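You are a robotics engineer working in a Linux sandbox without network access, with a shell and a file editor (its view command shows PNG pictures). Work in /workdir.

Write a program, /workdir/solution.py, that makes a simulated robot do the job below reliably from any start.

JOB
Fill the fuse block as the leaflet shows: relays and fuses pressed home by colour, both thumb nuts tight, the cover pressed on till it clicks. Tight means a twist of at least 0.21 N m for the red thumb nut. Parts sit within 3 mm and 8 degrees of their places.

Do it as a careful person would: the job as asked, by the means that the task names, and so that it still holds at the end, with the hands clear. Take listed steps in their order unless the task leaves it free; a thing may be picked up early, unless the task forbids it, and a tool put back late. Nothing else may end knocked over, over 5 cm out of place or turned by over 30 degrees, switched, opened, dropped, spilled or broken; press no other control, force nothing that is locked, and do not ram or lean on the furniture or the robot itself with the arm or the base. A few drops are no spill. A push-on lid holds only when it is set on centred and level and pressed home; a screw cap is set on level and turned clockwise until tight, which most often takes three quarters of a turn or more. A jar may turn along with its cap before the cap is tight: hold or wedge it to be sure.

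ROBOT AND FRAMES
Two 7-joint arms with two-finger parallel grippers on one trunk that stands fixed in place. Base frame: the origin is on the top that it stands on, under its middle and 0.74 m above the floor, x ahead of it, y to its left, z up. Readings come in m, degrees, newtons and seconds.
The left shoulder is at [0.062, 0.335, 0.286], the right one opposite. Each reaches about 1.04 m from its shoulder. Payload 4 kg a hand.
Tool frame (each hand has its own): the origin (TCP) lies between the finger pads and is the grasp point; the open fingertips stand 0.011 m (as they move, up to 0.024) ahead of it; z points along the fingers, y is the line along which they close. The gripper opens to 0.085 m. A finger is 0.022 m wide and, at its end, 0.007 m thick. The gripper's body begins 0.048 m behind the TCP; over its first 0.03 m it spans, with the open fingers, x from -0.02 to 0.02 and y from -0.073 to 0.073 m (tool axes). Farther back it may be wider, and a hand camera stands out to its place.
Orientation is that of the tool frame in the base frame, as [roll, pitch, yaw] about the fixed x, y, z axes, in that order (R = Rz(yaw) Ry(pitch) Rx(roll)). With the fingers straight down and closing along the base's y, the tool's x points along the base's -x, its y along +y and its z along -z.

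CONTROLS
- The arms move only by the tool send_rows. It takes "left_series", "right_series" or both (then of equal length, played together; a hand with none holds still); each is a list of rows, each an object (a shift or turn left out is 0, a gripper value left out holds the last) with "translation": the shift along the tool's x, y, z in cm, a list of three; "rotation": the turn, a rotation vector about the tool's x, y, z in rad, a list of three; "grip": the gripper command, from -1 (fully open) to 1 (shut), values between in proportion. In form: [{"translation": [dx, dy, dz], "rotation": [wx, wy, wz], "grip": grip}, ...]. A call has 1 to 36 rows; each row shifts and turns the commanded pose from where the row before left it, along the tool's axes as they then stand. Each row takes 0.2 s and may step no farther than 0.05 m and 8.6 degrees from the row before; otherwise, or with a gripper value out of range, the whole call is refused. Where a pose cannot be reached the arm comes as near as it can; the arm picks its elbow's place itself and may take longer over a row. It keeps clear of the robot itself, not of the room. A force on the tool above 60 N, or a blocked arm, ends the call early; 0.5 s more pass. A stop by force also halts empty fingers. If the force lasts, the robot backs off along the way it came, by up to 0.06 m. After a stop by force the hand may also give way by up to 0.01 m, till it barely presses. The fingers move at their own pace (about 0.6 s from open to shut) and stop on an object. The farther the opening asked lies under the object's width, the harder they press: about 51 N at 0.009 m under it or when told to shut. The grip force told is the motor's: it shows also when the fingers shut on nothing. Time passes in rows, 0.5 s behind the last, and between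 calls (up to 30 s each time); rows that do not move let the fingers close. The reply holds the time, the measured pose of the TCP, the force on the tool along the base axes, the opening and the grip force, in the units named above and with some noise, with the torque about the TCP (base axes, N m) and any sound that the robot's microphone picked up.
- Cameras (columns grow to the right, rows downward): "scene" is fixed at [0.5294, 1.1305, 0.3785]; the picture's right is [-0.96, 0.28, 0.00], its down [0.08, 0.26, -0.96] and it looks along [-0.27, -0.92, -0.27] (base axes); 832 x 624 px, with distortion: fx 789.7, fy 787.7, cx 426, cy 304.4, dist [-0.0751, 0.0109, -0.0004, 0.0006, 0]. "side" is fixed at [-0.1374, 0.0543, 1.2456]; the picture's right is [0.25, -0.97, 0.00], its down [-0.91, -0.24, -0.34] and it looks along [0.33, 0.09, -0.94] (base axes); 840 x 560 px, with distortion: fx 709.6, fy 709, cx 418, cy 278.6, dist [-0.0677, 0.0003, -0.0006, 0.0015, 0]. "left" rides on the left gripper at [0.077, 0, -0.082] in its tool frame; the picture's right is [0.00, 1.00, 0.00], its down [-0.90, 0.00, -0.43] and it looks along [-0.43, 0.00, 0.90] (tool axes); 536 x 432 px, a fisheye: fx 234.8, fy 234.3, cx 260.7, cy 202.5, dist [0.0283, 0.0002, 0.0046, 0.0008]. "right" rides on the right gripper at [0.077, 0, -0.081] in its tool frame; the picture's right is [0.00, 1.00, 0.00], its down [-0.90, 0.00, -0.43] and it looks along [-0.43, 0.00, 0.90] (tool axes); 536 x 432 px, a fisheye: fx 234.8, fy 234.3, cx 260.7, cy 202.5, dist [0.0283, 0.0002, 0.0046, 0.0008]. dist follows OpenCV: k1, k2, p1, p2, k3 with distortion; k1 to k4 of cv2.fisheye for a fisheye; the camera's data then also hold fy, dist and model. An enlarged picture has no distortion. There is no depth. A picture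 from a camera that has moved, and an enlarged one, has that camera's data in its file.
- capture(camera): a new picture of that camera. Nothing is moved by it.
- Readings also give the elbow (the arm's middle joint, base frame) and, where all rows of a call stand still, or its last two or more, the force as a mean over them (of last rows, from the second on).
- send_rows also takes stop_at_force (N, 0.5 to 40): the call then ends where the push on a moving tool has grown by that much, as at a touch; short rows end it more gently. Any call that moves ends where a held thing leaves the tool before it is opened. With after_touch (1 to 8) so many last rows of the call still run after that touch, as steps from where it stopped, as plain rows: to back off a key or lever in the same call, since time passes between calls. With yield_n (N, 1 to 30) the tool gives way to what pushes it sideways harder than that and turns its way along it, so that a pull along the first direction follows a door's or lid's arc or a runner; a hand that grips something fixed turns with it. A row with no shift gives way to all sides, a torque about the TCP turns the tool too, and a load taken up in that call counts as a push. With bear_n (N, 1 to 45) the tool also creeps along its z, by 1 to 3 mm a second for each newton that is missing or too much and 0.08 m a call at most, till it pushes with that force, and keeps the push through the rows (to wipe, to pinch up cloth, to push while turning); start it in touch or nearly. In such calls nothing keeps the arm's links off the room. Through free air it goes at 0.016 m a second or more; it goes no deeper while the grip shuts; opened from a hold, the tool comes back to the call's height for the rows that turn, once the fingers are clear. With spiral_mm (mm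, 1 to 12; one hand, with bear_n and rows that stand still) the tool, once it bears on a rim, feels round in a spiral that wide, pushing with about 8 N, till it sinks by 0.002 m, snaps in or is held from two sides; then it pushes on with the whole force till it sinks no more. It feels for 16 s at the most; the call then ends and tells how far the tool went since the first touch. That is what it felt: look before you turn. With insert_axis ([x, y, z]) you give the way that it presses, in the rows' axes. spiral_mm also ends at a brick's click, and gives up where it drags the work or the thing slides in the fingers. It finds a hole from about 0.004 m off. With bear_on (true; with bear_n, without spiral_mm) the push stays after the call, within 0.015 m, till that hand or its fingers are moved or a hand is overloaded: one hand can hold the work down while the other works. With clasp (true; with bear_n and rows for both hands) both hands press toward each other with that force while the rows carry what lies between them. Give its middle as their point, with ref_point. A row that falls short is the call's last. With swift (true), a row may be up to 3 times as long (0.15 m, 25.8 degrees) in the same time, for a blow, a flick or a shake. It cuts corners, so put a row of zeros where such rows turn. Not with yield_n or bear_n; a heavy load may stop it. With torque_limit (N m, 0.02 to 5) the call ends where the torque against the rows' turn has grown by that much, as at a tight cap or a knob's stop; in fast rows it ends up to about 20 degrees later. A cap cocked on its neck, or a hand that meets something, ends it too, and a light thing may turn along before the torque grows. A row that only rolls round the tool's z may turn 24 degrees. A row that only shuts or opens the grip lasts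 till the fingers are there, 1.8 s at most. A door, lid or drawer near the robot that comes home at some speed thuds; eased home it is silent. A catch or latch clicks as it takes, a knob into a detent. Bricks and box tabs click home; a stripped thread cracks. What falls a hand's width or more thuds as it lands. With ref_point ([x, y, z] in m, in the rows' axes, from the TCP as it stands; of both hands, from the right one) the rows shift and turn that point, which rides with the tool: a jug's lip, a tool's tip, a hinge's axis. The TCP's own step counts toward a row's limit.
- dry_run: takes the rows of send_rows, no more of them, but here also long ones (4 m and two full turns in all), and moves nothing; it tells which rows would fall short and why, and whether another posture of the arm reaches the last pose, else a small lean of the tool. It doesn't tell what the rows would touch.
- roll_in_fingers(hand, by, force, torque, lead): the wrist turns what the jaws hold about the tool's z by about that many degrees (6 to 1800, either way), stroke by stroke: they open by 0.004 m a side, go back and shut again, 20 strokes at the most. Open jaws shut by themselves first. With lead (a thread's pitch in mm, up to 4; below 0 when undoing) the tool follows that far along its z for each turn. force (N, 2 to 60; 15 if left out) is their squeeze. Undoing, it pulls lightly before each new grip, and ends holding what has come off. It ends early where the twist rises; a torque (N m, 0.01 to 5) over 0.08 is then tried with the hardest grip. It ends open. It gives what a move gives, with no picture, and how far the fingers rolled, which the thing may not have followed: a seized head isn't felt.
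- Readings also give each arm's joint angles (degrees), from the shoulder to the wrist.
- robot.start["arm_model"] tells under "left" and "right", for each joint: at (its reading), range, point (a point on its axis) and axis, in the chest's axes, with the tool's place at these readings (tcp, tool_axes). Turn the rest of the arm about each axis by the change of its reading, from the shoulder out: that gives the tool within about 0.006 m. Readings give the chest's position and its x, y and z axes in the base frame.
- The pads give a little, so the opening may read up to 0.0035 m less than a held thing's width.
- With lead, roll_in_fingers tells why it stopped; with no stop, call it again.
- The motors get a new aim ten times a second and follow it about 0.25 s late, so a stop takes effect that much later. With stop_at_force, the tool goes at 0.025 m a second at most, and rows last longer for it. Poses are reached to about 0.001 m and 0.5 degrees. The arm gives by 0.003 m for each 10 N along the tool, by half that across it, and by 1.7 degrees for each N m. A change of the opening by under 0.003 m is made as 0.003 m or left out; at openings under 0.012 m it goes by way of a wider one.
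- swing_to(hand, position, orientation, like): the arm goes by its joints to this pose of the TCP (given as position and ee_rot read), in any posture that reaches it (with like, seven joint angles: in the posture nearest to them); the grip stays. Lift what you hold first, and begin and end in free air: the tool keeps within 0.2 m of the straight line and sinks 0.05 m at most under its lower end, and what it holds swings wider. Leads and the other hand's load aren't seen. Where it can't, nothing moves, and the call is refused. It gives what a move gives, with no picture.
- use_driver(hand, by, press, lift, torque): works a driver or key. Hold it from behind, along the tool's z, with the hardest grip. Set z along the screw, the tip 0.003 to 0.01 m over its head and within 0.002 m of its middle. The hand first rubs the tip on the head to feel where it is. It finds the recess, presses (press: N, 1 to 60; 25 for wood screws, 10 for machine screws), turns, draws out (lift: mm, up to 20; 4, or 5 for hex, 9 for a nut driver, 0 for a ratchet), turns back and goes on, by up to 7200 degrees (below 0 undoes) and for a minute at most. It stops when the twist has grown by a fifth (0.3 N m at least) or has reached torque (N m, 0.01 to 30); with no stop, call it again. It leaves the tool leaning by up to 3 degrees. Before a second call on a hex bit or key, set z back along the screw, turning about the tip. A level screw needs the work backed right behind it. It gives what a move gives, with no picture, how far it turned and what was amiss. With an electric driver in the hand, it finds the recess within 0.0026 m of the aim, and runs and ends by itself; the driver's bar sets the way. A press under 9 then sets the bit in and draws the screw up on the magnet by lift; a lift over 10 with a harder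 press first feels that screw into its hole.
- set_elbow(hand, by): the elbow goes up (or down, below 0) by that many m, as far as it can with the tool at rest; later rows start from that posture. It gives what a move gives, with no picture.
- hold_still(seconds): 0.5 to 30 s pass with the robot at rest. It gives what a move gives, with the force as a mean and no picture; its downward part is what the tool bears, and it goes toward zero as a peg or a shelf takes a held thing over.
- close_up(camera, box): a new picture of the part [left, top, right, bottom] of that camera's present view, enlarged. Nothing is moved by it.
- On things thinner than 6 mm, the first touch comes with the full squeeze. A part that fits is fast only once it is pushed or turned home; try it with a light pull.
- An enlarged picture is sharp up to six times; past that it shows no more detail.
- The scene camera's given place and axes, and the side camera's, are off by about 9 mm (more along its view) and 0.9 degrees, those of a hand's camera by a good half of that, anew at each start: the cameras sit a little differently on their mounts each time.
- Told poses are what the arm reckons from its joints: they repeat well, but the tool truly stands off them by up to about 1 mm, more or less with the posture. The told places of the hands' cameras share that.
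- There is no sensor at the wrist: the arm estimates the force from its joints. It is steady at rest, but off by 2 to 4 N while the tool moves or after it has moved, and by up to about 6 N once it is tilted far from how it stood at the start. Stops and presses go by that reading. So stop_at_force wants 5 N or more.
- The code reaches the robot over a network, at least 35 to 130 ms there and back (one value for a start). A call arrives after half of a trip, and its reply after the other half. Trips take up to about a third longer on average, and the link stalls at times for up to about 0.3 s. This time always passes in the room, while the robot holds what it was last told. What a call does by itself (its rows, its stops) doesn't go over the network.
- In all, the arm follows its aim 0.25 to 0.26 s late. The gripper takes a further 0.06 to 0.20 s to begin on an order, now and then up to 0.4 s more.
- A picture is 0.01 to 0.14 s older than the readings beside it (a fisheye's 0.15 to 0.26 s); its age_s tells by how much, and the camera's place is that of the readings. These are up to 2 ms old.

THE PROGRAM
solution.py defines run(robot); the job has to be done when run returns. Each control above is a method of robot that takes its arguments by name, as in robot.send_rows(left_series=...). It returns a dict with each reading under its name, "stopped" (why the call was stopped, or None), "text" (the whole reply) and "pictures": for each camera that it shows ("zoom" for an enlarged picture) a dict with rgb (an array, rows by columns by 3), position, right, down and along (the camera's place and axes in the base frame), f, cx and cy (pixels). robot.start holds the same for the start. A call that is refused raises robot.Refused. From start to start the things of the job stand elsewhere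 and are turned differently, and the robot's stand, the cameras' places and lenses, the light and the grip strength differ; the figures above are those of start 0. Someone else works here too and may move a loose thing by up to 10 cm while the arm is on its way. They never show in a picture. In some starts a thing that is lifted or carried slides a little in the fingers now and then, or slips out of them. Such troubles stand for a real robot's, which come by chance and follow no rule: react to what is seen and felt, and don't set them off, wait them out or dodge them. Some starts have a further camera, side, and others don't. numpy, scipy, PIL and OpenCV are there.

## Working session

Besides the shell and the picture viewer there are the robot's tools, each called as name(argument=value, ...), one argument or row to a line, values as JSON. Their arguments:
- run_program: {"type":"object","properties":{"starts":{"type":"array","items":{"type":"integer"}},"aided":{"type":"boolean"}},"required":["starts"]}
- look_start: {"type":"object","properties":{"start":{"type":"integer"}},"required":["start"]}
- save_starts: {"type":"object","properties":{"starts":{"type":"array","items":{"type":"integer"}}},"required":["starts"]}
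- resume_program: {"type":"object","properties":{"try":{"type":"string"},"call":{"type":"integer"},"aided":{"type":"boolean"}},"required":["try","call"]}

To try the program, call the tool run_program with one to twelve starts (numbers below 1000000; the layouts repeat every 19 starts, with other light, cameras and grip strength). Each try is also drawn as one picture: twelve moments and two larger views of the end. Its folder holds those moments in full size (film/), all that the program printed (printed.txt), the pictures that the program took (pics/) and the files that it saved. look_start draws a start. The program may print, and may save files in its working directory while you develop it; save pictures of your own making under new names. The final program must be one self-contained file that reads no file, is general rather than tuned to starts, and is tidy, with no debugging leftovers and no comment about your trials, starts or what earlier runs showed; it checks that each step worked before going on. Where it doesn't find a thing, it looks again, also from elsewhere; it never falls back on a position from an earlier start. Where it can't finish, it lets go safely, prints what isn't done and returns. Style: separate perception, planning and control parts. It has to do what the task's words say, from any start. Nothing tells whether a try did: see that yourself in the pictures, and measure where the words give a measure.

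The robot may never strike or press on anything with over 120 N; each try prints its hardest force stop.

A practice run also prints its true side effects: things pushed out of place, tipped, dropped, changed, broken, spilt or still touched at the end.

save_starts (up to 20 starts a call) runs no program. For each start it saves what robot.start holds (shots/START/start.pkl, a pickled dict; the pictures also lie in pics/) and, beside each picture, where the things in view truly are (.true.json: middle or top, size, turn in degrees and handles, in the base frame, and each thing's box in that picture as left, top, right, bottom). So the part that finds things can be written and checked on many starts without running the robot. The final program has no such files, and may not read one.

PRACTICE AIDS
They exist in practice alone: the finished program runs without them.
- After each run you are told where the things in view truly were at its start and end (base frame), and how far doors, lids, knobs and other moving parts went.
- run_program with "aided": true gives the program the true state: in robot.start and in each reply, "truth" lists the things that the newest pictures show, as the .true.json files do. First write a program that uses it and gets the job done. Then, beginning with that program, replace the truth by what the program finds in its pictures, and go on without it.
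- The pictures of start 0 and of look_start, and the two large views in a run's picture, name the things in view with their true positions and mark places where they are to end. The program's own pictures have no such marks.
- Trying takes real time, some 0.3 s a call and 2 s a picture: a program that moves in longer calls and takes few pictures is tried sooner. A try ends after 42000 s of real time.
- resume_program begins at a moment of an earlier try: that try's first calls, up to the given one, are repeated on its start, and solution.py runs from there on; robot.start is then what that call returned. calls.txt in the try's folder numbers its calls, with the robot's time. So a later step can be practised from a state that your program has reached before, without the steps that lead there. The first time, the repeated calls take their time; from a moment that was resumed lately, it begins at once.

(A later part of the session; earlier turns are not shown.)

```bash
cd /workdir && cat src/60_control.py
```

```text
# ======================================================================================
# Control: one arm with its gripper and camera
# ======================================================================================

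class Link:
    """The robot and its newest readings."""

    def __init__(self, robot):
        self.robot = robot
        self.reading = robot.start
        self.clicks = 0     # how many snaps and clicks have been heard
        self.busy = None    # the arm that moved last

    def act(self, control, **arguments):
        try:
            self.reading = getattr(self.robot, control)(**arguments)
        except self.robot.Refused as refusal:
            raise Refusal(f'{control} was refused: {refusal}') from None
        self.clicks += bool(re.search(r'heard:.*(snap|click)', self.reading['text']))
        return self.reading


class Arm:
    """One arm. It keeps track of the pose that it was last told, from which rows count."""
    WIDE_OPEN = 0.085
    HARDEST_PUSH = 50   # N

    def __init__(self, link, side):
        start = link.robot.start
        chest = frame(start['chest position'], np.array(start['chest axes']).T)
        self.link, self.side, self.partner = link, side, None
        self.outward = 1 if side == 'left' else -1
        self.chain = Chain(start['arm_model'][side], chest)
        self.home = stance(self, downward([0.3, 0.66 * self.outward, 0.36], 30 * self.outward))
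        self.mount, self.gains, self.offsets = NOMINAL_MOUNT, np.ones(3), np.zeros(7)
        self.correction = np.eye(4)     # from the told pose to the true one, in the posture of the last swing
        self.aim = self.pose
        self.load = None                # the part in the fingers, with its pose in the tool's frame
        self.load_width = 0.0
        self.barred = []                # postures to which no way was found

    def read(self, name):
        return self.link.reading[f'{self.side}_{name}']

    @property
    def pose(self):
        axes = Rotation.from_euler('xyz', self.read('ee_rot'), degrees=True).as_matrix()
        return self.correction @ frame(self.read('position'), axes)

    @property
    def joints(self):
        return np.array(self.read('joint angles'))

    @property
    def opening(self):
        return self.read('opening')

    @property
    def holding(self):
        return self.load is not None and self.opening > 2 * MM

    @property
    def load_grip(self):
        return Grip(invert(self.load.pose), self.load_width)

    @property
    def load_in_place(self):
        return replace(self.load, pose=self.pose @ self.load.pose)

    def bodies(self, pose):
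        """The hand and what it holds, with the tool at a pose."""
        held = [(self.load.kind.shape, pose @ self.load.pose)] if self.load else []
        return [(hand_shape(self.opening), pose), *held]

    def rows_for(self, poses):
        moves = [invert(a) @ b for a, b in zip([self.aim] + poses, poses)]
        return [{'translation': (move[:3, 3] * 100).tolist(),
                 'rotation': rotation_of(move).tolist()} for move in moves]

    def send(self, poses, opening=None, **options):
        """Aim the tool at the poses in turn; returns why it was stopped, or None."""
        rows = self.rows_for(poses)
        if opening is not None:
            rows[0]['grip'] = float(np.clip(1 - 2 * opening / self.WIDE_OPEN, -1, 1))
        self.link.busy = self
        stopped = self.link.act('send_rows', **{f'{self.side}_series': rows}, **options)['stopped']
        self.aim = self.pose if stopped else poses[-1]
        return stopped

    def follow(self, poses, **options):
        """Move the tool through the poses, as far as it gets; returns why it was stopped, or None."""
        for first in range(0, len(poses), 36):
            if stopped := self.send(poses[first:first + 36], **options):
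                return stopped
            distance, angle = gap_between(self.aim, self.pose)
            if distance > 4 * MM or angle > 2:
                self.relax()
        return None

    def relax(self):
        """Aim at where the tool is, which ends any push."""
        self.swing(Stance(self, self.pose, self.joints, 0))

    def slide(self, goal, stride=0.04, rest=0, **options):
        """Go straight to a pose that has to be reached."""
        stopped = self.follow(straight(self.aim, goal, stride) + [goal] * rest, **options)
        if stopped or self.aim is not goal and gap_between(self.aim, goal)[0] > MM:
            raise Setback(f'the {self.side} hand did not get through: {stopped or "it fell short"}')

    def withdraw(self, direction, distance):
        """Draw the hand back, slowly at first, and come to rest."""
        clear, back = (frame(length * direction) @ self.aim for length in (15 * MM, max(distance, 20 * MM)))
        self.follow(straight(self.aim, clear, 6 * MM) + straight(clear, back, 0.02) + [back] * 2)

    @contextlib.contextmanager
    def reaching_in(self, way_out):
        """Whatever happens meanwhile, the hand comes back afterwards in a direction."""
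        start = self.aim
        try:
            yield
        finally:
            self.withdraw(way_out, (start - self.aim)[:3, 3] @ way_out)

    def bear(self, force, seconds, **options):
        """Creep straight down until something bears a light force, and leave off again."""
        self.send([self.aim] * round(seconds / 0.2), bear_n=force, insert_axis=(-self.aim[2, :3]).tolist(), **options)
        self.relax()

    def push_down(self, start, joints, force):
        """Push straight down under a pose. The arm gives sideways as well as upwards, so it aims against both."""
        aim = self.chain.sag(joints, -force * UP) @ shift(z=(self.pose - start)[2, 3]) @ start
        self.send(straight(self.aim, aim, 4 * MM) + [aim] * 2)

    def press(self, forces):
        """Push with each force in turn, up to the one after a click; returns how far the tool sank after the first."""
        start, joints, clicks, heights = self.aim, self.joints, self.link.clicks, []
        for force in forces:
            clicked = self.link.clicks > clicks
            self.push_down(start, joints, force)
            heights.append(self.pose[2, 3])
            note('   press', force, ((self.pose - start)[:3, 3] / MM).round(1), self.read('force'))
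            swerved = np.linalg.norm((self.pose - start)[:2, 3]) > 4.5 * MM
            if clicked or swerved or self.read('force')[2] > self.HARDEST_PUSH:
                break
        self.relax()
        return heights[0] - heights[-1]

    def roll(self, degrees, torque, lead):
        """Turn what is between the jaws, stroke by stroke. Returns how far, and whether the twist rose to the torque."""
        text = self.link.act('roll_in_fingers', hand=self.side, by=degrees, force=15, torque=torque, lead=lead)['text']
        self.relax()
        rolled = re.search(r'fingers rolled: (\d+)', text)
        return int(rolled[1]) if rolled else 0, 'rose to the torque' in text

    def grip(self, opening):
        self.send([self.aim], opening)

    def let_go(self, opening):
        self.grip(opening)
        self.load = None

    def settle(self):
        """Stand still until a picture no longer lags behind the readings."""
        self.follow([self.aim] * 2)

    def swing(self, goal):
        self.link.busy = self
        correction = self.chain.misreckoning(goal.joints, self.offsets) if goal.travel else self.correction
        told = invert(correction) @ goal.pose
        angles = Rotation.from_matrix(told[:3, :3]).as_euler('xyz', degrees=True)
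        stopped = self.link.act('swing_to', hand=self.side, position=told[:3, 3].tolist(),
                                orientation=angles.tolist(), like=goal.joints.tolist())['stopped']
        self.correction = correction
        self.aim = self.pose if stopped else goal.pose
        if stopped:
            raise Setback(f'the {self.side} arm was stopped: {stopped}')

    def view_of(self, picture):
        view = View(picture, self.pose, self.mount, self.opening, self.gains)
        view.hands.append((hand_shape(self.partner.opening), self.partner.pose))
        return view

    def wide_view(self):
        return self.view_of(self.link.robot.capture(camera=self.side)['pictures'][self.side])

    def close_view(self, target, width):
        """An enlarged picture, about that wide at the target."""
        whole = self.view_of(self.link.robot.start['pictures'][self.side])
        half = max(whole.focal[0] * np.arctan(width / 2 / np.linalg.norm(target - whole.eye)), 24)
        middle = np.clip(whole.project(target), half, whole.size - 1 - half)
        window = np.r_[middle - half, middle + half].round().astype(int).tolist()
        return self.view_of(self.link.robot.close_up(camera=self.side, box=window)['pictures']['zoom'])
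```

```bash
cd /workdir && cat src/70_survey.py
```

```text
# ======================================================================================
# Control: moving about and looking
# ======================================================================================

class Mover:
    """Takes the arms to their stances, and the idle one out of the way."""

    def __init__(self, arms, scene):
        self.arms, self.router = arms, Router(scene)

    def go(self, goal, alone=True):
        """Swing to a stance; the other arm makes way where it has to, unless it has to stay."""
        if goal is None:
            raise Setback('a pose is out of reach')
        if goal.travel < 0.5 or self.travel(goal, 5 if alone else 40):
            return
        for making_way in ([goal.arm.partner], [goal.arm, goal.arm.partner]) if alone else ():
            for arm in making_way:
                self.park(arm)
            if self.travel(goal, 40):
                return
        goal.arm.barred.append(goal.joints)
        raise Setback(f'the {goal.arm.side} arm finds no free way')

    def travel(self, goal, detours):
        """Tells whether the arm got to its goal, by one of the first so many ways."""
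        for refusals in range(1 + detours // 15):
            route = next(itertools.islice(self.router.routes(goal, detours), refusals, None), None)
            if route is None:
                break
            with contextlib.suppress(Refusal):
                for leg in route:
                    goal.arm.swing(leg)
                return True
        return False

    def park(self, arm):
        if arm.home.travel > 10:
            self.travel(arm.home, 40)

    def look(self, target, distance, width, arms=None, cost=None):
        """A close view of the target by one of the arms whose hands are empty."""
        arms = arms or [arm for arm in self.arms if not arm.load]
        for option in itertools.islice(self.router.viewpoints(arms, target, distance, cost), 4):
            try:
                self.go(option)
            except Setback:
                continue
            option.arm.settle()
            return option.arm.close_view(target, width)
        raise Setback(f'no camera gets a view of {np.round(target, 2)}')


class Surveyor:
    """Keeps the scene up to date by looking."""
    TILE = 0.19
    UNSEEN = (Shape([box(900, 2200, 0, 230, 600)], 50), UPRIGHT)    # all that may stand on the bench

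    def __init__(self, arms, scene, mover):
        self.arms, self.scene, self.mover = arms, scene, mover
        self.feet = list(scene.fixtures)
        self.distances = itertools.cycle((0.35, 0.42, 0.3))
        self.wide_views = {}    # each arm's newest ones
        self.in_doubt = False   # whether the tray may have been moved

    def begin(self):
        """Find the block, how each camera sits on its hand, and then all else."""
        scene = self.scene
        scene.fixtures, scene.loose = [*self.feet, self.UNSEEN], []
        views = self.overview()
        for block, _ in spot_block(views):
            self.map_out(views, block)
            if self.calibrate():
                self.map_out(views, scene.block)
                self.find_tray(views)
                self.find_cover(views)
                small_parts_known = lambda: all(kind is COVER for kind, _ in scene.lacking())
                return self.search(between(scene.tray, scene.block, 0.25)[:3, 3], small_parts_known)
        raise Setback('the fuse block is not to be seen')

    def overview(self):
        """Wide views of the whole bench, each time from a little elsewhere. Each arm's last one takes in the wall."""
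        ahead = next(self.distances)
        for arm in self.arms[::-1]:
            self.wide_views[arm] = own = []
            arm.grip(arm.WIDE_OPEN)
            for side, lean in ((0.6, 0), (0.36, 0), (0.12, 0), (0.3, 20)):
                self.mover.go(stance(arm, downward([ahead, side * arm.outward, 0.42], 0, lean)))
                arm.settle()
                own.append(arm.wide_view())
            arm.gains = white_balance(own[:-1])
            for view in own:
                view.gains = arm.gains
        return [view for own in self.wide_views.values() for view in own]

    def map_out(self, views, block):
        """Place the bench and the large things on it, given where the block is."""
        scene = self.scene
        scene.bench, scene.fixtures, scene.block, scene.tray = Overhead(views, 0.0), list(self.feet), block, None
        scene.tray = spot_tray(views, scene.bodies())[0][0]
        scene.fixtures.append((LEAFLET, spot_leaflet(views, scene.bodies())[0][0]))
        scene.fixtures += [(WALL, spot_wall(scene.bench)), *spot_clutter(views)]

    def calibrate(self):
        """Learn from the block's slots just where it is and what errors arms and cameras have; tells whether it could."""
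        sightings = list(itertools.takewhile(bool, map(self.sight_slots, self.arms)))
        found = len(sightings) == len(self.arms) and calibrate([arm.chain for arm in self.arms], sightings, self.scene.block)
        if found:
            self.scene.block, settings = found
            for arm, (mount, offsets) in zip(self.arms, settings):
                arm.mount, arm.offsets = mount, offsets
                for view in self.wide_views[arm]:
                    view.camera = view.tool @ mount
        return bool(found)

    def sight_slots(self, arm):
        """Four views of the block from different sides, with their postures and slots; None if these are not there."""
        sightings, tools, arm.offsets = [], [], np.zeros(7)
        for along in itertools.cycle((-0.06, 0.035)):
            target = carry(self.scene.block, [along, -0.045, SLOT_LEVEL])
            view = self.mover.look(target, 0.21, 0.25, [arm], unlike(tools))
            slots, pixels = match_slots(view, self.scene.block, 60 * MM, 7)
            tools.append(view.tool)
            if len(slots) >= 18:
                sightings.append((view, arm.joints, slots, pixels))
            if len(sightings) == 4:
                return sightings
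            if len(tools) - len(sightings) > 2:
                return None

    def locate(self, shape, pose, width):
        """A large thing's pose from a close look at where it seems to be, and that view; or no pose."""
        view = self.mover.look(carry(pose, shape.middle), 0.3, width)
        pose = fit_pose(shape, pose, [view], (10, 10, 0.3, 0.2, 0.2, 5), reaches=(10, 6, 3, 2, 1))
        return pose if agreement(shape, pose, [view]).quality > 0.55 else None, view

    def find_tray(self, views):
        self.scene.tray = None
        candidates = spot_tray(views, self.scene.bodies(loose=False))
        for self.scene.tray, _ in candidates:
            pose, view = self.locate(TRAY, self.scene.tray, 0.33)
            if pose is not None:
                self.scene.tray = pose
                return self.take_in(view)
        self.scene.tray = candidates[0][0]

    def find_cover(self, views):
        self.scene.loose = [part for part in self.scene.loose if part.kind is not COVER]
        for guess, _ in spot_cover(views, self.scene.bodies(loose=False)):
            pose, view = self.locate(COVER.shape, guess, 0.36)
            if pose is not None:
                return self.scene.loose.append(Part(COVER, 'black', pose, 1.0, [view]))

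    def check_tray(self):
        """Look whether the tray still stands where it did; if not, find it and its parts anew."""
        last = self.scene.tray
        pose, _ = self.locate(TRAY, last, 0.33)
        if pose is None or gap_between(pose, last)[0] > 4 * MM:
            self.scene.loose = [part for part in self.scene.loose if room([part.body], [(TRAY, last)]) > 2 * MM]
            self.find_tray(self.overview())

    def find(self, seat, near):
        """Tells whether a part for the seat is known, after looking for any of its sort that have gone missing."""
        def all_known():
            return not self.scene.lacking()[seat.kind, seat.colour]

        if self.in_doubt or not all_known():
            self.in_doubt = False
            self.check_tray()
        if seat.kind is not COVER:
            self.search(near, all_known, thorough=seat.colour in NEUTRAL)
        elif not all_known():
            self.find_cover(self.overview())
        return bool(self.scene.loose_for(seat))

    def look_again(self, part):
        """Check on a loose part from another side than it was last seen from."""
        cost = unlike([view.tool for view in part.views])
        self.take_in(self.mover.look(part.middle, 0.2, max(0.15, 3 * part.kind.shape.radius), cost=cost), part)

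    def take_in(self, view, wanted=None, thorough=False):
        """Drop the parts that a close view shows to be gone, check the colours of the others and add the new ones."""
        scene = self.scene
        scene.loose = [part for part in scene.loose if refit(part, view, scene, part is wanted) is not False]
        finder = PartFinder(view, scene, [*scene.loose, *scene.fitted.values()])
        for part in scene.loose:
            if view in part.views and part.kind is not COVER:
                part.colour = finder.palette.colour_of(part) or part.colour
        scene.loose += finder.search(thorough)

    def search(self, centre, enough, thorough=False):
        """Look the bench over, outwards from a point and in ever wider rounds, until enough is found.

        A thorough search minds black and grey things on the block from the first round on.
        """
        looked = []
        for radius, offset in itertools.product((0.42, 0.8), (0, 0.5)):
            grid = centre[:2] + self.TILE * (np.argwhere(np.ones((9, 9))) - 4 + offset)
            tiles = [tile for tile in np.maximum(grid[grid[:, 0] > -0.07], [0.08, -np.inf])
                     if np.linalg.norm(tile - centre[:2]) < radius and self.scene.bench.near(tile) and tuple(tile) not in looked]
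            last = centre[:2]
            while tiles and not enough():
                last = tiles.pop(np.argmin([np.linalg.norm(tile - last) + np.linalg.norm(tile - centre[:2]) for tile in tiles]))
                looked.append(tuple(last))
                with contextlib.suppress(Setback):
                    self.take_in(self.mover.look(np.r_[last, 0.01], 0.35, 0.26), thorough=thorough or offset > 0)


def unlike(tools):
    """A cost for views with the hand turned as it was before."""
    return lambda pose, sight: sum(12 * max(0, 1 - gap_between(pose, tool)[1] / 80) for tool in tools)
```

```bash
cd /workdir && cat src/72_handling.py src/80_job.py
```

```text
# ======================================================================================
# Control: taking parts up, passing them on and setting them down
# ======================================================================================

TOUCH = 14      # the force at which a careful approach stops
DRAGGING = 8    # the force with which a fingertip presses on a part that it drags
STEADYING = 40  # and on the tray, to hold it down
PULLING = 19    # the force with which a wedged part is drawn out


class Handler:
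    """Brings a part into a hand, in a grip with which it can be fitted."""

    def __init__(self, scene, planner, mover, surveyor):
        self.scene, self.planner, self.mover, self.surveyor = scene, planner, mover, surveyor

    def fetch(self, seat):
        """Returns the arm that then holds the part for a seat."""
        for _ in range(4):
            pick = self.approach(seat)
            if pick.purpose == 'drag':
                self.drag(pick)
                continue
            self.take_up(pick)
            if pick.purpose == 'fit':
                return pick.arm
            if pick.purpose == 'pass':
                self.hand_over(pick.arm, seat)
                return pick.arm.partner
            self.set_down(pick.arm, seat)
        raise Setback('the part does not come to lie where it can be gripped')

    def approach(self, seat):
        """Hover over a part for the seat until a close look agrees with the plan."""
        for _ in range(4):
            if not self.scene.loose_for(seat):
                raise Setback('the part has been lost from sight')
            pick = self.planner.pick_for(seat)
            if pick is None:
                self.surveyor.look_again(self.scene.loose_for(seat)[0])
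                raise Setback('the fingers find no room at the part')
            arm, planned = pick.arm, pick.pose
            arm.grip(pick.grip.opening)
            self.mover.go(stance(arm, pick.drawn_back(HOVER)))
            arm.settle()
            self.surveyor.take_in(close_look(arm, pick.part, 0.13), pick.part)
            if pick.part not in self.scene.loose_for(seat):
                raise Setback('the part is not where it seemed to be')
            pick = self.planner.adjusted(pick, planned)
            if pick and is_near(pick.pose, planned):
                return pick
        raise Setback('the part does not lie as it seemed to')

    def drag(self, pick):
        """Press on a part with the shut fingers, draw it into the open and look where it has come to."""
        arm, (way, _) = pick.arm, self.planner.drag_way(pick, self.planner.drag_ways(pick.part))
        if way is None:
            raise Setback(f'there is no way to drag the {pick.part} clear')
        with arm.reaching_in(pick.way_out):
            arm.slide(pick.drawn_back(12 * MM), 0.02)
            arm.slide(pick.pose, 4 * MM, rest=1, stop_at_force=TOUCH)
            pressing = arm.chain.sag(arm.joints, -DRAGGING * UP) @ shift(z=-0.5 * MM) @ pick.pose
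            arm.follow([pressing] * 2 + straight(pressing, frame(way) @ pressing, 4 * MM))
        pick.part.pose, pick.part.views = frame(way) @ pick.part.pose, []
        arm.grip(0.04)
        self.surveyor.take_in(close_look(arm, pick.part, 0.13), pick.part)

    def take_up(self, pick):
        arm, part, planned = pick.arm, pick.part, pick.pose
        with arm.reaching_in(pick.way_out):
            arm.slide(pick.drawn_back(25 * MM), 0.02, rest=2)
            if refit(part, close_look(arm, part, 0.06), self.scene, closely=True) is False:
                self.scene.loose.remove(part)
                raise Setback(f'the {part} is no longer where it was')
            pick = self.planner.adjusted(pick, planned) or pick
            if not is_near(pick.pose, planned):
                raise Setback(f'the {part} does not lie as it seemed to')
            self.scene.loose.remove(part)
            self.close_in(arm, pick.drawn_back(12 * MM), part, pick.grip)
            if self.scene.is_wedged(part):
                self.pull_free(pick)
        check_hold(arm)

    def pull_free(self, pick):
        """Ease a gripped part out of the tray with a steady pull; let go if it does not come."""
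        arm = pick.arm
        try:
            with self.holding_tray(pick):
                start, joints = arm.aim, arm.joints
                for _ in range(120):
                    arm.push_down(start, joints, -PULLING)
                    note('   pull', (arm.pose - start)[:3, 3] / MM, arm.read('force'), arm.opening, arm.partner.read('force'))
                    check_hold(arm)
                    if (arm.pose - start)[2, 3] > pick.part.kind.engage + 5 * MM:
                        break
                arm.slide(pick.drawn_back(30 * MM), 4 * MM, rest=2)
        except Setback:
            arm.follow(straight(arm.aim, pick.drawn_back(5 * MM), 3 * MM), stop_at_force=TOUCH)
            arm.let_go(pick.grip.opening)
            raise

    @contextlib.contextmanager
    def holding_tray(self, pick):
        """Meanwhile the other hand holds the tray down beside a pick."""
        arm, (pose, _) = pick.arm.partner, self.planner.steadying(pick)
        if pose is None:
            raise Setback('the other hand finds no room to hold the tray down')
        arm.grip(0)
        self.mover.go(stance(arm, backed(pose, HOVER)), alone=False)
        with arm.reaching_in(-pose[:3, 2]):
            arm.slide(backed(pose, 12 * MM), 0.02)
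            arm.slide(pose, 4 * MM, rest=1, stop_at_force=TOUCH)
            arm.push_down(pose, arm.joints, STEADYING)
            yield

    @staticmethod
    def close_in(arm, standoff, part, grip):
        """Go from a pose just short of a part to a grip on it, and shut the jaws."""
        arm.slide(standoff, 7 * MM)
        arm.slide(part.pose @ grip.pose, 4 * MM, rest=1, stop_at_force=TOUCH)
        arm.grip(0)
        note('shut', arm.side, 'w %.1f for %.1f' % (arm.opening / MM, grip.width / MM))
        width = np.clip(arm.opening, part.kind.size.min(), grip.width) if grip.rough else grip.width
        if abs(arm.opening - width) > 2.5 * MM:
            arm.grip(max(grip.opening, arm.opening + 4 * MM))
            raise Setback(f'the {arm.side} hand did not get hold of the {part}')
        arm.load, arm.load_width = replace(part, pose=invert(arm.pose) @ part.pose, views=[]), width
        arm.load.pose = between_pads(arm.load)

    def hand_over(self, giver, seat):
        taker, ways = giver.partner, self.planner.fitting_ways(seat)[giver.partner]
        for _ in range(3):
            offer, grip = self.planner.meeting(giver, giver.load_grip, ways)
            self.mover.go(stance(giver, offer @ giver.load_grip.pose))
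            check_hold(giver)
            taker.grip(grip.opening)
            planned = giver.load_in_place.pose @ grip.pose
            self.mover.go(stance(taker, backed(planned, HOVER)), alone=False)
            taker.settle()
            measure_load(giver, (giver, taker))
            with taker.reaching_in(-planned[:3, 2]):
                if self.take_over(giver, ways, planned):
                    return check_hold(taker)
        raise Setback('the hands do not come together')

    def take_over(self, giver, ways, planned):
        """Tells whether the other hand took the part from a hand, with its tool near a planned pose."""
        taker = giver.partner
        for last_look in (False, True):
            part, grip = giver.load_in_place, self.planner.taking(giver, ways, planned)
            if grip is None:
                return False
            if not last_look:
                taker.slide(backed(part.pose @ grip.pose, 25 * MM), 0.02, rest=2)
                measure_load(giver, (giver, taker))
        self.close_in(taker, backed(part.pose @ grip.pose, 10 * MM), part, grip)
        giver.let_go(giver.load_grip.opening)
        giver.withdraw(-giver.aim[:3, 2], HOVER)
        return True

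    def inspect(self, arm):
        """Show the part in a hand to the other one's camera, to learn just how it lies in the fingers."""
        showing, looking = self.planner.showing(arm)
        self.mover.go(stance(arm, showing))
        check_hold(arm)
        self.mover.go(stance(arm.partner, looking), alone=False)
        arm.partner.settle()
        measure_load(arm, (arm, arm.partner))

    def set_down(self, arm, seat):
        """Lay the part in a hand on the bare bench, and look how it has come to rest."""
        place = self.planner.resting_place(arm, seat)
        self.mover.go(stance(arm, place.drawn_back(HOVER)))
        check_hold(arm)
        with arm.reaching_in(place.way_out):
            arm.slide(place.drawn_back(15 * MM), 0.02)
            arm.follow(straight(arm.aim, place.pose, 3 * MM), stop_at_force=TOUCH)
            arm.let_go(place.grip.opening)
        self.scene.loose.append(place.part)
        self.surveyor.take_in(close_look(arm, place.part, 0.13), place.part)


def is_near(pose, planned):
    distance, angle = gap_between(pose, planned)
    return distance < 8 * MM and angle < 15


def check_hold(arm):
    if not arm.holding:
        raise Setback(f'the {arm.load} has slipped out of the {arm.side} hand')


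def close_look(arm, part, width):
    """A view of a part's body, at least that wide."""
    return arm.close_view(part.middle, max(width, 2.6 * min(part.kind.shape.radius, 0.09)))


def measure_load(arm, onlookers, width=0.06):
    """Look with the cameras of some arms how a part lies in a hand.

    Returns the last view, and whether the part still lay as it was thought to.
    """
    check_hold(arm)
    part = arm.load_in_place
    views = [close_look(onlooker, part, width) for onlooker in onlookers]
    pose, quality = fit_held(part, arm.pose, views)
    note('measure_load', arm.side, len(views), 'moved', (carry(invert(arm.pose), replace(part, pose=pose).middle) - arm.load.middle) / MM, 'ang %.1f q %.2f' % (gap_between(pose, part.pose)[1], quality))
    if quality < 0.5 and len(views) > 1:
        raise Setback(f'it is not to be seen how the {part} lies in the fingers')
    if part.kind is RELAY:
        pose = first_of(stripe_turned(replace(part, pose=pose), views[-1]), pose)
    moved = np.linalg.norm(carry(pose, part.kind.shape.middle) - part.middle)
    if quality > 0.5:
        arm.load.pose = invert(arm.pose) @ pose
    return views[-1], quality > 0.5 and moved < 1.6 * MM and gap_between(pose, part.pose)[1] < 5
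# ======================================================================================
# The job
# ======================================================================================

POOR_DATA = (ArithmeticError, LookupError, ValueError, cv2.error)   # what a picture that shows too little may lead to


class Job:
    """Fills the seats in the leaflet's order, trying each again after a setback."""
    ATTEMPTS = 6

    def __init__(self, robot):
        self.link = Link(robot)
        self.arms = left, right = Arm(self.link, 'left'), Arm(self.link, 'right')
        left.partner, right.partner = right, left
        self.scene = Scene([(TRUNK, UPRIGHT), *((ARM_BASE, shift(*arm.chain.shoulder[:2])) for arm in self.arms)])
        self.mover, self.planner = Mover(self.arms, self.scene), Planner(self.arms, self.scene)
        self.surveyor = Surveyor(self.arms, self.scene, self.mover)
        self.handler = Handler(self.scene, self.planner, self.mover, self.surveyor)
        self.fitter = Fitter(self.scene, self.planner, self.mover, self.handler)

    def do(self):
        if self.persist('survey', self.surveyor.begin):
            for _, step in itertools.groupby(SEATS, key=lambda seat: seat.kind):
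                for seat in filter(self.is_due, list(step) * 2):
                    self.persist(str(seat), functools.partial(self.fill, seat))
                    self.persist(str(seat), functools.partial(self.empty_hands, seat))
        self.persist('hands', self.clear_hands)
        undone = [str(seat) for seat in SEATS if seat not in self.scene.fitted]
        print('Not done: ' + ', '.join(undone) if undone else 'The fuse block is filled and covered.')

    def is_due(self, seat):
        return seat not in self.scene.fitted and all(other in self.scene.fitted for other in beneath(seat))

    def persist(self, label, step):
        """Tells whether a step worked out in one of its attempts."""
        for _ in range(self.ATTEMPTS):
            try:
                step()
                return True
            except (Setback, *POOR_DATA) as setback:
                note('TRACE', _tb.format_exc() if not isinstance(setback, Setback) else '')
                print(f'{label}: {setback}')
                self.surveyor.in_doubt = True
        return False

    def fill(self, seat):
        trouble_spot = self.link.busy.pose[:3, 3]
        self.empty_hands(seat)
        if self.surveyor.find(seat, trouble_spot):
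            self.fitter.fill(seat)
        else:
            print(f'{seat}: no such part is to be seen')

    def empty_hands(self, seat):
        for arm in self.arms:
            if arm.holding:
                self.handler.set_down(arm, seat)
            arm.load = None

    def clear_hands(self):
        for arm in self.arms:
            self.mover.go(arm.home)


def beneath(seat):
    """The seats that have to be filled before a seat can be."""
    return [other for other in SEATS[:SEATS.index(seat)] if seat.kind is COVER or seat.kind is NUT and other.kind is MAIN]


def run(robot):
    Job(robot).do()
```

```bash
cd /workdir && cat src/44_grips.py
```

```text
# ======================================================================================
# Planning: grips, and how a part gets from where it lies to its seat
# ======================================================================================

HOVER = 70 * MM
PAD_WIDTH = 22 * MM
RELEASE = 6 * MM                # how much wider than a fitted part the jaws open to leave it
LEAST_DEPTH = 5 * MM            # of a grip from above; the pads squeeze a part out of a shallower one
LEAST_BITE = 5                  # square mm on which each pad has to bear
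SURE_PAD = np.float32([(9.5, -36), (9.5, -1.5), (-9.5, -1.5), (-9.5, -36)])    # a pad less its rim, in mm


@dataclass(eq=False)
class Grip:
    """How the jaws take a part: the tool's pose in the part's frame."""
    pose: np.ndarray
    width: float
    cost: float = 0.0
    play: float = 8 * MM
    rough: bool = False     # whether the part may turn as the jaws shut

    @property
    def opening(self):
        return self.width + self.play


def grip_round(shape, tips, cost=0.0):
    """The grip with the fingertips at a pose in a shape's frame, centred on what is between the pads.

    None if the pads would hardly get hold of the body.
    """
    back = invert(tips)
    x, y, z = carry(back, shape.skeleton).T
    held = y[(np.abs(x) < PAD_WIDTH / 2) & (z < -0.3 * MM)]
    if len(held) < 6 or np.ptp(held) > 0.07:
        return None
    corners = [carry(back, np.vstack(solid.rings)) / MM for solid in shape.solids if solid.role == 'body']
    bite = min(sum(bearing_area(points * [1, side, 1], (side * held).max() / MM) for points in corners) for side in (1, -1))
    if bite < LEAST_BITE:
        return None
    return Grip(tips @ shift(y=(held.min() + held.max()) / 2, z=-tip_reach(np.ptp(held))), np.ptp(held), cost + 40 / bite)


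def bearing_area(corners, pad):
    """The area in which a pad at some y bears on a solid; all in mm, from the middle between the fingertips."""
    face = corners[np.abs(corners[:, 1] - pad) < 1.2]
    if len(face) < 3 or corners[:, 1].max() > pad + 1.2:
        return 0.0
    return cv2.intersectConvexConvex(cv2.convexHull(np.float32(face[:, ::2])), SURE_PAD)[0]


@functools.cache
def fitting_grips(kind):
    """The grips from above with which a part can be put into its seat."""
    yaws = {NUT: range(0, 360, 30), RELAY: range(0, 360, 90)}.get(kind, (0, 180))
    most = {NUT: 0, BLADE: 50, COVER: 40}.get(kind, 30)
    shares = [share for share in (1, 0.8, 0.55) if share * kind.hold_depth > LEAST_DEPTH]
    grips = []
    for yaw, lean, share in itertools.product(yaws, range(-most, most + 1, 10), shares):
        depth, slope = share * kind.hold_depth, np.radians(abs(lean))
        corner = np.sign(lean) * min(PAD_WIDTH / 2, depth / 2 / max(np.tan(slope), 0.01))
        tips = (downward([0, 0, kind.shape.high[2] - depth], yaw) @ shift(x=-corner)
                @ turn('y', lean) @ shift(x=np.sign(lean) * PAD_WIDTH / 2))
        grips.append(grip_round(kind.shape, tips, abs(lean) / 3 + 16 * (1 - share) ** 2))
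    return [grip for grip in grips if grip]


def lifting_grips(part):
    """The grips with which a part can be lifted from the way it lies."""
    shape, grips = part.kind.shape, []
    corners = carry(part.pose, shape.body_corners) - part.middle
    if part.kind is not NUT:
        closings = [axis for axis in part.pose[:3, :3].T if abs(axis[2]) < 0.6]
    elif abs(part.pose[2, 2]) > 0.95:
        closings = [turn('z', heading)[:3, 0] for heading in range(0, 180, 30)]
    else:
        closings = [unit(np.cross(UP, part.pose[:3, 2]))]
    height = np.ptp(corners[:, 2])
    levels = (0.4 * MM, 1.2 * MM) if height < 10 * MM else (0.15 * height, 0.6 * height)
    for closing, level, side, lean in itertools.product(closings, levels, (1, -1), (0, 15, -15, 30, -30, 45, -45)):
        across = side * unit(closing * [1, 1, abs(closing[2]) > 0.09])
        down = unit(across[2] * across - UP)
        lowest_line = frame(part.middle, np.c_[np.cross(across, down), across, down]) @ shift(z=(corners @ down).max() - level)
        for offset in np.sign(lean) * np.array([4, 0, -4, -8, -12]) if lean else (0, 6, -6, 12.1, -12.1):
            tips = lowest_line @ shift(x=offset * MM) @ turn('y', lean) @ shift(x=np.sign(lean) * PAD_WIDTH / 2)
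            grips.append(grip_round(shape, invert(part.pose) @ tips, abs(lean) / 6))
    return [replace(grip, cost=grip.cost + extra, play=play * MM) for grip in grips if grip for play, extra in ((8, 0), (4, 5))]


def fishing_grips(part, block):
    """Rough grips that shut along the block's rows, for a part that is lodged between them."""
    local = invert(block) @ part.pose
    corners, pins_ahead = carry(local, part.kind.shape.corners), abs(local[0, 2])
    (left, _, bottom), (right, _, top), own = corners.min(0), corners.max(0), carry(invert(block), part.middle)[1]
    lines = [y for y in (*AISLES, own, own + 4 * MM, own - 4 * MM) if abs(y - own) < 10 * MM]
    return [Grip(invert(part.pose) @ block @ downward([(left + right) / 2, y, level + tip_reach(0.01)], yaw),
                 right - left, (abs(y - own) + level - bottom) / (2 * MM) + 25 * pins_ahead ** 2, 6 * MM, rough=True)
            for y, yaw, level in itertools.product(lines, (90, -90), np.arange(bottom + 0.5 * MM, (bottom + top) / 2, 2 * MM))]


def dragging_grips(part):
    """The poses in which the shut fingers are just over a part, to press on it and drag it along."""
    top, grips = [*part.middle[:2], carry(part.pose, part.kind.shape.corners)[:, 2].max()], []
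    touches = ((0, 0), (0, 7), (0, -7), (20, 0), (-20, 0), (40, 0), (-40, 0))
    for yaw, (lean, offset) in itertools.product(range(0, 360, 30), touches):
        pose = fingertips_over(top, downward((0, 0, 0), yaw, lean)) @ shift(x=offset * MM)
        grips.append(Grip(invert(part.pose) @ pose, 0.0, abs(lean) / 6 + abs(offset) / 4, 0.0))
    return grips


def fingertips_over(point, attitude):
    """The tool's pose, turned in some way, with the lowest bit of the shut hand just over a point."""
    corners = carry(attitude, hand_shape(0).corners)
    return frame(point + 0.5 * MM * UP - corners[corners[:, 2] < corners[:, 2].min() + 0.1 * MM].mean(0)) @ attitude


def leaves_room(giving, taking):
    """Whether the other hand can take a part with its grip while one hand holds it; the fingertips may just touch."""
    return taking.pose[:3, 2] @ giving.pose[:3, 2] < 0.4 and all(
        room([(hand_shape(first), giving.pose)], [(hand_shape(second), backed(taking.pose, 1.7 * MM))], MM) > 0.7 * MM
        for first, second in ((giving.width, taking.width), (giving.width, taking.opening), (giving.opening, taking.width)))


def upward(pose):
    """The steepest way up for a tool that does not lead along the line on which its jaws close."""
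    return unit(UP - pose[2, 1] * pose[:3, 1])


def above(pose, height):
    return frame(height * upward(pose)) @ pose


def backed(pose, distance):
    return pose @ shift(z=-distance)


def swept(shape, pose, way):
    """A shape at some places along a straight shift."""
    return [(shape, frame(way * share) @ pose) for share in np.linspace(0, 1, int(np.linalg.norm(way) / (8 * MM)))[1:]]


def cheapest(options, rest_of_cost, limit=np.inf):
    """An option of nearly the least total cost, and that cost; the rest is only worked out where it matters.

    options: pairs of a first cost and an option.
    """
    best = None
    for cost, option in sorted(options, key=lambda pair: pair[0]):
        if cost >= limit - 1.5 * (best is not None):
            break
        total = cost + rest_of_cost(option)
        if total < limit:
            best, limit = option, total
    return best, limit if best is not None else np.inf


@dataclass
class Pick:
    """An arm goes for a part, to 'fit' it, 'pass' it to the other hand, or 'move', 'drag' or 'fish' it to a better place."""
    arm: 'Arm'
    part: Part
    grip: Grip
    purpose: str

    @property
    def pose(self):
        return self.part.pose @ self.grip.pose

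    @property
    def way_out(self):
        """The direction in which the hand comes back; a part in a slot has to come straight up."""
        return upward(self.pose) if self.part.pose[2, 2] > 0.8 else -self.pose[:3, 2]

    def drawn_back(self, distance):
        return frame(distance * self.way_out) @ self.pose


class Planner:
    """Chooses arms and grips. Costs are in the units of a posture's strain."""
    DETOURS = {'fit': 0.0, 'pass': 9.0, 'move': 30.0, 'drag': 34.0, 'fish': 40.0}

    def __init__(self, arms, scene):
        self.arms, self.scene = arms, scene
        self.tried = []     # tool poses that have had their turn
        self.chance = np.random.default_rng(0)

    def posture_cost(self, arm, pose, start):
        """The cost of the postures for a short straight way to a pose."""
        first = stance(arm, start)
        last = first and stance(arm, pose)
        if not last or np.abs(first.joints - last.joints).max() > 40:
            return np.inf
        gaps = [gap_between(pose, other) for other in self.tried if np.abs(other - pose)[:3, 3].max() < 8 * MM]
        apart = arms_apart(arm, first.joints, arm.partner, arm.partner.home.joints)
        return (max(first.strain, last.strain) + first.travel / 90 + 400 * max(0.0, 0.135 - apart)
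                + 5 * sum(angle < 8 for _, angle in gaps)
                + 10 * sum(np.abs(first.joints - joints).max() < 20 for joints in arm.barred))

    @staticmethod
    def crowding(grip, drawn_back, bodies, held=()):
        """The cost of the tight places on the open hand's way to a grip."""
        way = [(hand_shape(grip.opening), drawn_back(gap * MM)) for gap in (0, 3, 15, 32, 50, 70)]
        shut = [(hand_shape(grip.width), drawn_back(0))]
        if min(lowest(shut + way), room(shut + way[:1], bodies, MM)) < 0 or room(way[:1], held, MM) < 0.3 * MM:
            return np.inf
        least = room(way[1:], bodies, 3 * MM)
        from_robot = room(way[-1:], [body for body in bodies if body[0] in (ARM_BASE, TRUNK)], 12 * MM)
        return 2 * (3 - least / MM) + 12 - from_robot / MM if least > 0.4 * MM else np.inf

    def seating(self, arm, seat, grip):
        """The pose in the block's frame in which an arm with that grip seats a part, and its cost."""
        def tool(pose):
            return self.scene.block @ pose @ grip.pose

        def first_cost(pose):
            cost = self.posture_cost(arm, tool(pose), above(tool(pose), HOVER))
            return cost + abs(stance(arm, tool(pose)).joints[6]) / 40 if seat.kind is NUT and cost < np.inf else cost

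        poses = [seat.pose @ turn('z', twin) for twin in seat.kind.twins]
        stray = next(filter(self.scene.on_block, self.scene.loose_for(seat)), None)
        bodies = self.scene.bodies(without=stray, loose=seat.kind is not COVER)
        return cheapest([(first_cost(pose), pose) for pose in poses], lambda pose: self.crowding(
            Grip(grip.pose, grip.width, play=RELEASE), functools.partial(above, tool(pose)), bodies))

    def fitting_ways(self, seat):
        """For each arm, the grips with which it can fill a seat, and how much more than the best each costs."""
        grips = fitting_grips(seat.kind)
        if seat.kind is NUT:
            costs = {arm: self.seating(arm, seat, grips[0])[1] for arm in self.arms}
            ways = {arm: [(grip.cost + costs[arm], grip) for grip in grips] for arm in self.arms}
        else:
            ways = {arm: [(grip.cost + self.seating(arm, seat, grip)[1], grip) for grip in grips] for arm in self.arms}
        least = min(cost for arm in ways for cost, _ in ways[arm])
        return {arm: sorted(((cost - least, grip) for cost, grip in ways[arm] if cost < np.inf), key=lambda way: way[0])
                for arm in ways}

    def pick_for(self, seat):
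        """The best way to go for one of the loose parts that belong in a seat, or None."""
        parts, ways = self.scene.loose_for(seat), self.fitting_ways(seat)
        if not any(ways.values()):
            raise Setback('neither hand can get at the seat')
        best, limit = self.useful_pick(parts, ways)
        for purpose, part in itertools.product(('move', 'drag', 'fish'), parts):
            if limit > self.DETOURS[purpose]:
                grips, spare = self.grips_for(purpose, part), limit - self.DETOURS[purpose]
                pick, cost = (self.dragging_pick(part, grips, spare) if purpose == 'drag'
                              else self.lifting_pick(part, grips, spare, purpose))
                best, limit = pick or best, min(cost + self.DETOURS[purpose], limit)
        self.tried += [best.pose] if best else []
        return best

    def grips_for(self, purpose, part):
        if purpose == 'fish':
            return fishing_grips(part, self.scene.block) if self.scene.on_block(part) else []
        if purpose == 'drag':
            return dragging_grips(part)
        return fitting_grips(part.kind) if purpose == 'fit' else lifting_grips(part)

    def adjusted(self, pick, pose):
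        """A pick fitted anew to its part, as near as can be to a tool pose; None if it is no longer free."""
        picks = [replace(pick, grip=grip) for grip in self.grips_for(pick.purpose, pick.part)
                 if grip.play == pick.grip.play and abs(grip.width - pick.grip.width) < 2.5 * MM]
        nearest = min(picks, key=lambda other: np.dot(gap_between(other.pose, pose), (1 / MM, 1)), default=None)
        return nearest if nearest and self.pick_cost(nearest) < np.inf else None

    def pick_cost(self, pick):
        cost = self.posture_cost(pick.arm, pick.pose, pick.drawn_back(HOVER))
        if cost == np.inf:
            return cost
        cost += 40 * max(0.0, 0.7 - pick.part.quality)
        cost += self.crowding(pick.grip, pick.drawn_back, self.scene.bodies(without=pick.part), [pick.part.body])
        if cost < np.inf and self.scene.is_wedged(pick.part):
            return np.inf if pick.purpose == 'drag' else cost + self.steadying(pick)[1] / 2
        return cost

    def placing_cost(self, place):
        cost = self.posture_cost(place.arm, place.pose, place.drawn_back(HOVER))
        return cost if cost == np.inf else cost + self.crowding(place.grip, place.drawn_back, self.scene.bodies())

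    def lifting_pick(self, part, grips, limit, purpose='move'):
        """The best pick that just lifts a part, and its cost, if that is under a limit."""
        options = [(grip.cost, Pick(arm, part, grip, purpose)) for grip in grips for arm in self.arms]
        return cheapest(options, self.pick_cost, limit)

    def dragging_pick(self, part, grips, limit):
        """The best pick that drags a part into the open, and its cost, if that is under a limit."""
        ways = self.drag_ways(part)
        least = min((cost for cost, _ in ways), default=np.inf)

        def rest_of_cost(pick):
            cost = self.pick_cost(pick)
            return cost if cost == np.inf else cost + self.drag_way(pick, ways)[1] - least

        options = [(grip.cost + least, Pick(arm, part, grip, 'drag')) for grip in grips for arm in self.arms]
        return cheapest(options, rest_of_cost, limit)

    def drag_ways(self, part):
        """The free level shifts of a part, each after its cost: that of the way, and of lifting it from the end."""
        bodies, bench, shape = self.scene.bodies(without=part), self.scene.bench, part.kind.shape
        raised, grips, found = shift(z=2 * MM) @ part.pose, lifting_grips(part), []
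        tightest = min(room([(shape, raised)], bodies), MM) - 0.3 * MM
        ways = [length * turn('z', heading)[:3, 0] for length in (0.03, 0.05, 0.08, 0.11, 0.16) for heading in range(0, 360, 30)]
        clearances = pick_pixels(bench.clearances(bodies, bench_edge=True), bench.cells(part.middle + ways)[:, ::-1])
        for way, clear in zip(ways, clearances):
            if clear > shape.radius and room(swept(shape, raised, way), bodies) > tightest:
                lifting = self.lifting_pick(replace(part, pose=frame(way) @ part.pose), grips, 20)[1]
                found.append((100 * max(0.05 - clear, 0) + 30 * np.linalg.norm(way) + min(lifting, 25), way))
        return found

    def drag_way(self, pick, ways):
        """The best of a part's ways along which the dragging hand gets too, and its cost."""
        bodies = self.scene.bodies(without=pick.part)

        def hand_cost(way):
            cost = self.posture_cost(pick.arm, frame(way) @ pick.pose, pick.pose) / 4
            return cost if cost < np.inf and room(swept(hand_shape(0), pick.pose, way), bodies) > MM else np.inf

        return cheapest(ways, hand_cost)

    def steadying(self, pick):
        """The tool pose in which the other hand holds the tray down while a part is pulled out of it, and its cost."""
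        arm, shut, options = pick.arm.partner, Grip(UPRIGHT, 0.0, play=0.0), []
        pulling = [(hand_shape(pick.grip.opening), pick.drawn_back(gap)) for gap in (0, 0.025, 0.05)]
        joints = stance(pick.arm, pick.pose).joints
        for distance, heading in itertools.product((0.03, 0.05), range(0, 360, 30)):
            spot = np.r_[pick.part.middle[:2], TRAY_TOP] + distance * turn('z', heading)[:3, 0]
            on_tray = carry(invert(self.scene.tray), [spot, pick.part.middle])
            pushed, pulled = (TRAY.high[:2] + [[1], [-1]] * point[:2] for point in on_tray)
            leverage = (pushed / pulled).min()      # about the tray's edges
            attitudes = [tipped(heading + 180, lean) @ downward((0, 0, 0), heading + yaw)
                         for lean in (35, 50) for yaw in range(0, 360, 90)]
            options += [(50 * (1 - leverage), fingertips_over(spot, attitude)) for attitude in attitudes if leverage > 0.45]

        def rest_of_cost(pose):
            cost = self.posture_cost(arm, pose, backed(pose, HOVER))
            if (cost == np.inf or arms_apart(arm, stance(arm, pose).joints, pick.arm, joints) < 0.115
                    or room([(hand_shape(0), backed(pose, gap)) for gap in (0, HOVER)], pulling) < 6 * MM):
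                return np.inf
            return cost + self.crowding(shut, functools.partial(backed, pose), self.scene.bodies())

        return cheapest(options, rest_of_cost)

    def useful_pick(self, parts, ways):
        """The best pick after which the part can be fitted, straight away or by the other hand."""
        options = [(cost, Pick(arm, part, grip, 'fit')) for part in parts if part.pose[2, 2] > 0.8
                   for arm in self.arms for cost, grip in ways[arm]]
        best, limit = cheapest(options, self.pick_cost)
        options = [(self.DETOURS['pass'] + grip.cost + ways[arm.partner][0][0], Pick(arm, part, grip, 'pass'))
                   for part in parts if limit > self.DETOURS['pass'] and part.pose[2, 2] <= 0.8
                   for grip in lifting_grips(part) for arm in self.arms if ways[arm.partner] and grip.cost < 11]
        passing, cost = cheapest(options, lambda pick: self.passing_cost(pick, ways[pick.arm.partner]), limit)
        return (passing, cost) if passing else (best, limit)

    def passing_cost(self, pick, ways):
        upright = [grip for grip in fitting_grips(pick.part.kind) if grip.pose[2, 2] < -0.999]
        shallowest = max(grip.pose[2, 3] for grip in upright)
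        if not any(leaves_room(pick.grip, grip) for grip in upright if grip.pose[2, 3] > shallowest - 0.1 * MM):
            return np.inf
        cost = self.pick_cost(pick)
        taking = (dear for dear, grip in ways if cost < np.inf and leaves_room(pick.grip, grip))
        return cost + next(taking, np.inf) - ways[0][0]

    def meeting(self, giver, giving, ways):
        """The pose in which a hand best holds a part out, and the other hand's grip on it."""
        options = []
        for cost, grip in itertools.islice((way for way in ways if leaves_room(giving, way[1])), 4):
            inward = unit(grip.pose[:3, 2] - giving.pose[:3, 2]) * giver.outward
            total = giving.pose[:3, 2] + grip.pose[:3, 2]
            down = unit(total) if np.linalg.norm(total) > 0.3 else unit(np.cross(inward, giving.pose[:3, 1]))
            axes = np.array([np.cross(inward, -down), inward, -down])
            rolls = range(0, 360, 30) if np.linalg.norm(total) < 0.3 else (0, 25, -25)
            for x, z, roll in itertools.product((0.34, 0.42), (0.13, 0.19), rolls):
                part = shift(x, 0, z) @ turn('y', roll) @ frame(axes=axes)
                options.append((cost + 30 * (z - 0.13) + (abs(roll) == 25), (part, grip)))
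        best, _ = cheapest(options, lambda option: self.meeting_cost(giver, giving, *option))
        if best is None:
            raise Setback('the hands find no way to meet')
        return best

    def taking(self, giver, ways, planned):
        """The grip near a planned tool pose with which the other hand takes over what a hand holds out, or None."""
        giving, part = giver.load_grip, giver.load_in_place.pose
        turns = [(cost, gap_between(part @ grip.pose, planned)[1], grip) for cost, grip in ways]
        options = [(cost + angle / 5, grip) for cost, angle, grip in turns if angle < 25]
        return cheapest(options, lambda grip: 0.0 if leaves_room(giving, grip) else np.inf)[0]

    def meeting_cost(self, giver, giving, part, taking):
        hands = [(giver, giving), (giver.partner, taking)]
        cost = sum(self.posture_cost(arm, part @ grip.pose, backed(part @ grip.pose, HOVER)) for arm, grip in hands)
        bodies = [(hand_shape(grip.opening), backed(part @ grip.pose, gap)) for _, grip in hands for gap in (0, HOVER)]
        return cost if cost < np.inf and min(lowest(bodies), room(bodies, self.scene.bodies())) > 25 * MM else np.inf

    def showing(self, arm):
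        """Tool poses at which an arm shows the part in its hand to the other one, and that one looks at it."""
        tips = arm.load_grip.pose @ shift(z=tip_reach(arm.load_width))
        looks = [(0.0, Grip(backed(tips @ turn('x', side) @ turn('z', roll), 0.06), 0.02))
                 for side in (90, -90) for roll in (0, 180)]
        part, look = self.meeting(arm, arm.load_grip, looks)
        return part @ arm.load_grip.pose, part @ look.pose

    def resting_place(self, arm, seat):
        """Where an arm can lay its part on the bare bench, if possible so that it can go on to its seat."""
        load, grip, shape = arm.load, arm.load_grip, arm.load.kind.shape
        options, bodies = [], self.scene.bodies()
        spots = self.scene.free_spots(min(shape.radius, 0.07))[:40]
        for rest, twin, heading in itertools.product(load.kind.rests, load.kind.twins, range(0, 360, 30)):
            pose = turn('z', heading) @ rest @ turn('z', twin) @ frame(-shape.middle)
            lean = 1 + (pose @ grip.pose)[2, 2]
            if lean < 0.4:
                low = lowest([(shape, pose), (hand_shape(grip.width), pose @ grip.pose)])
                options += [(number / 4 + 10 * np.linalg.norm(spot - arm.pose[:2, 3]) + 10 * lean + self.chance.uniform(0, 4),
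                             Part(load.kind, load.colour, shift(*spot, 0.7 * MM - low) @ pose, 1.0))
                            for number, spot in enumerate(spots)]
        places = (Pick(arm, part, grip, 'move') for _, part in sorted(options, key=lambda pair: pair[0]))
        places = (place for place in places if room([place.part.body], bodies) > 10 * MM and self.placing_cost(place) < 8)
        places, ways = list(itertools.islice(places, 8)), self.fitting_ways(seat)
        if not places:
            raise Setback(f'there is no place to set the {load} down')
        return next((place for place in places if self.useful_pick([place.part], ways)[1] < 24), places[0])
```

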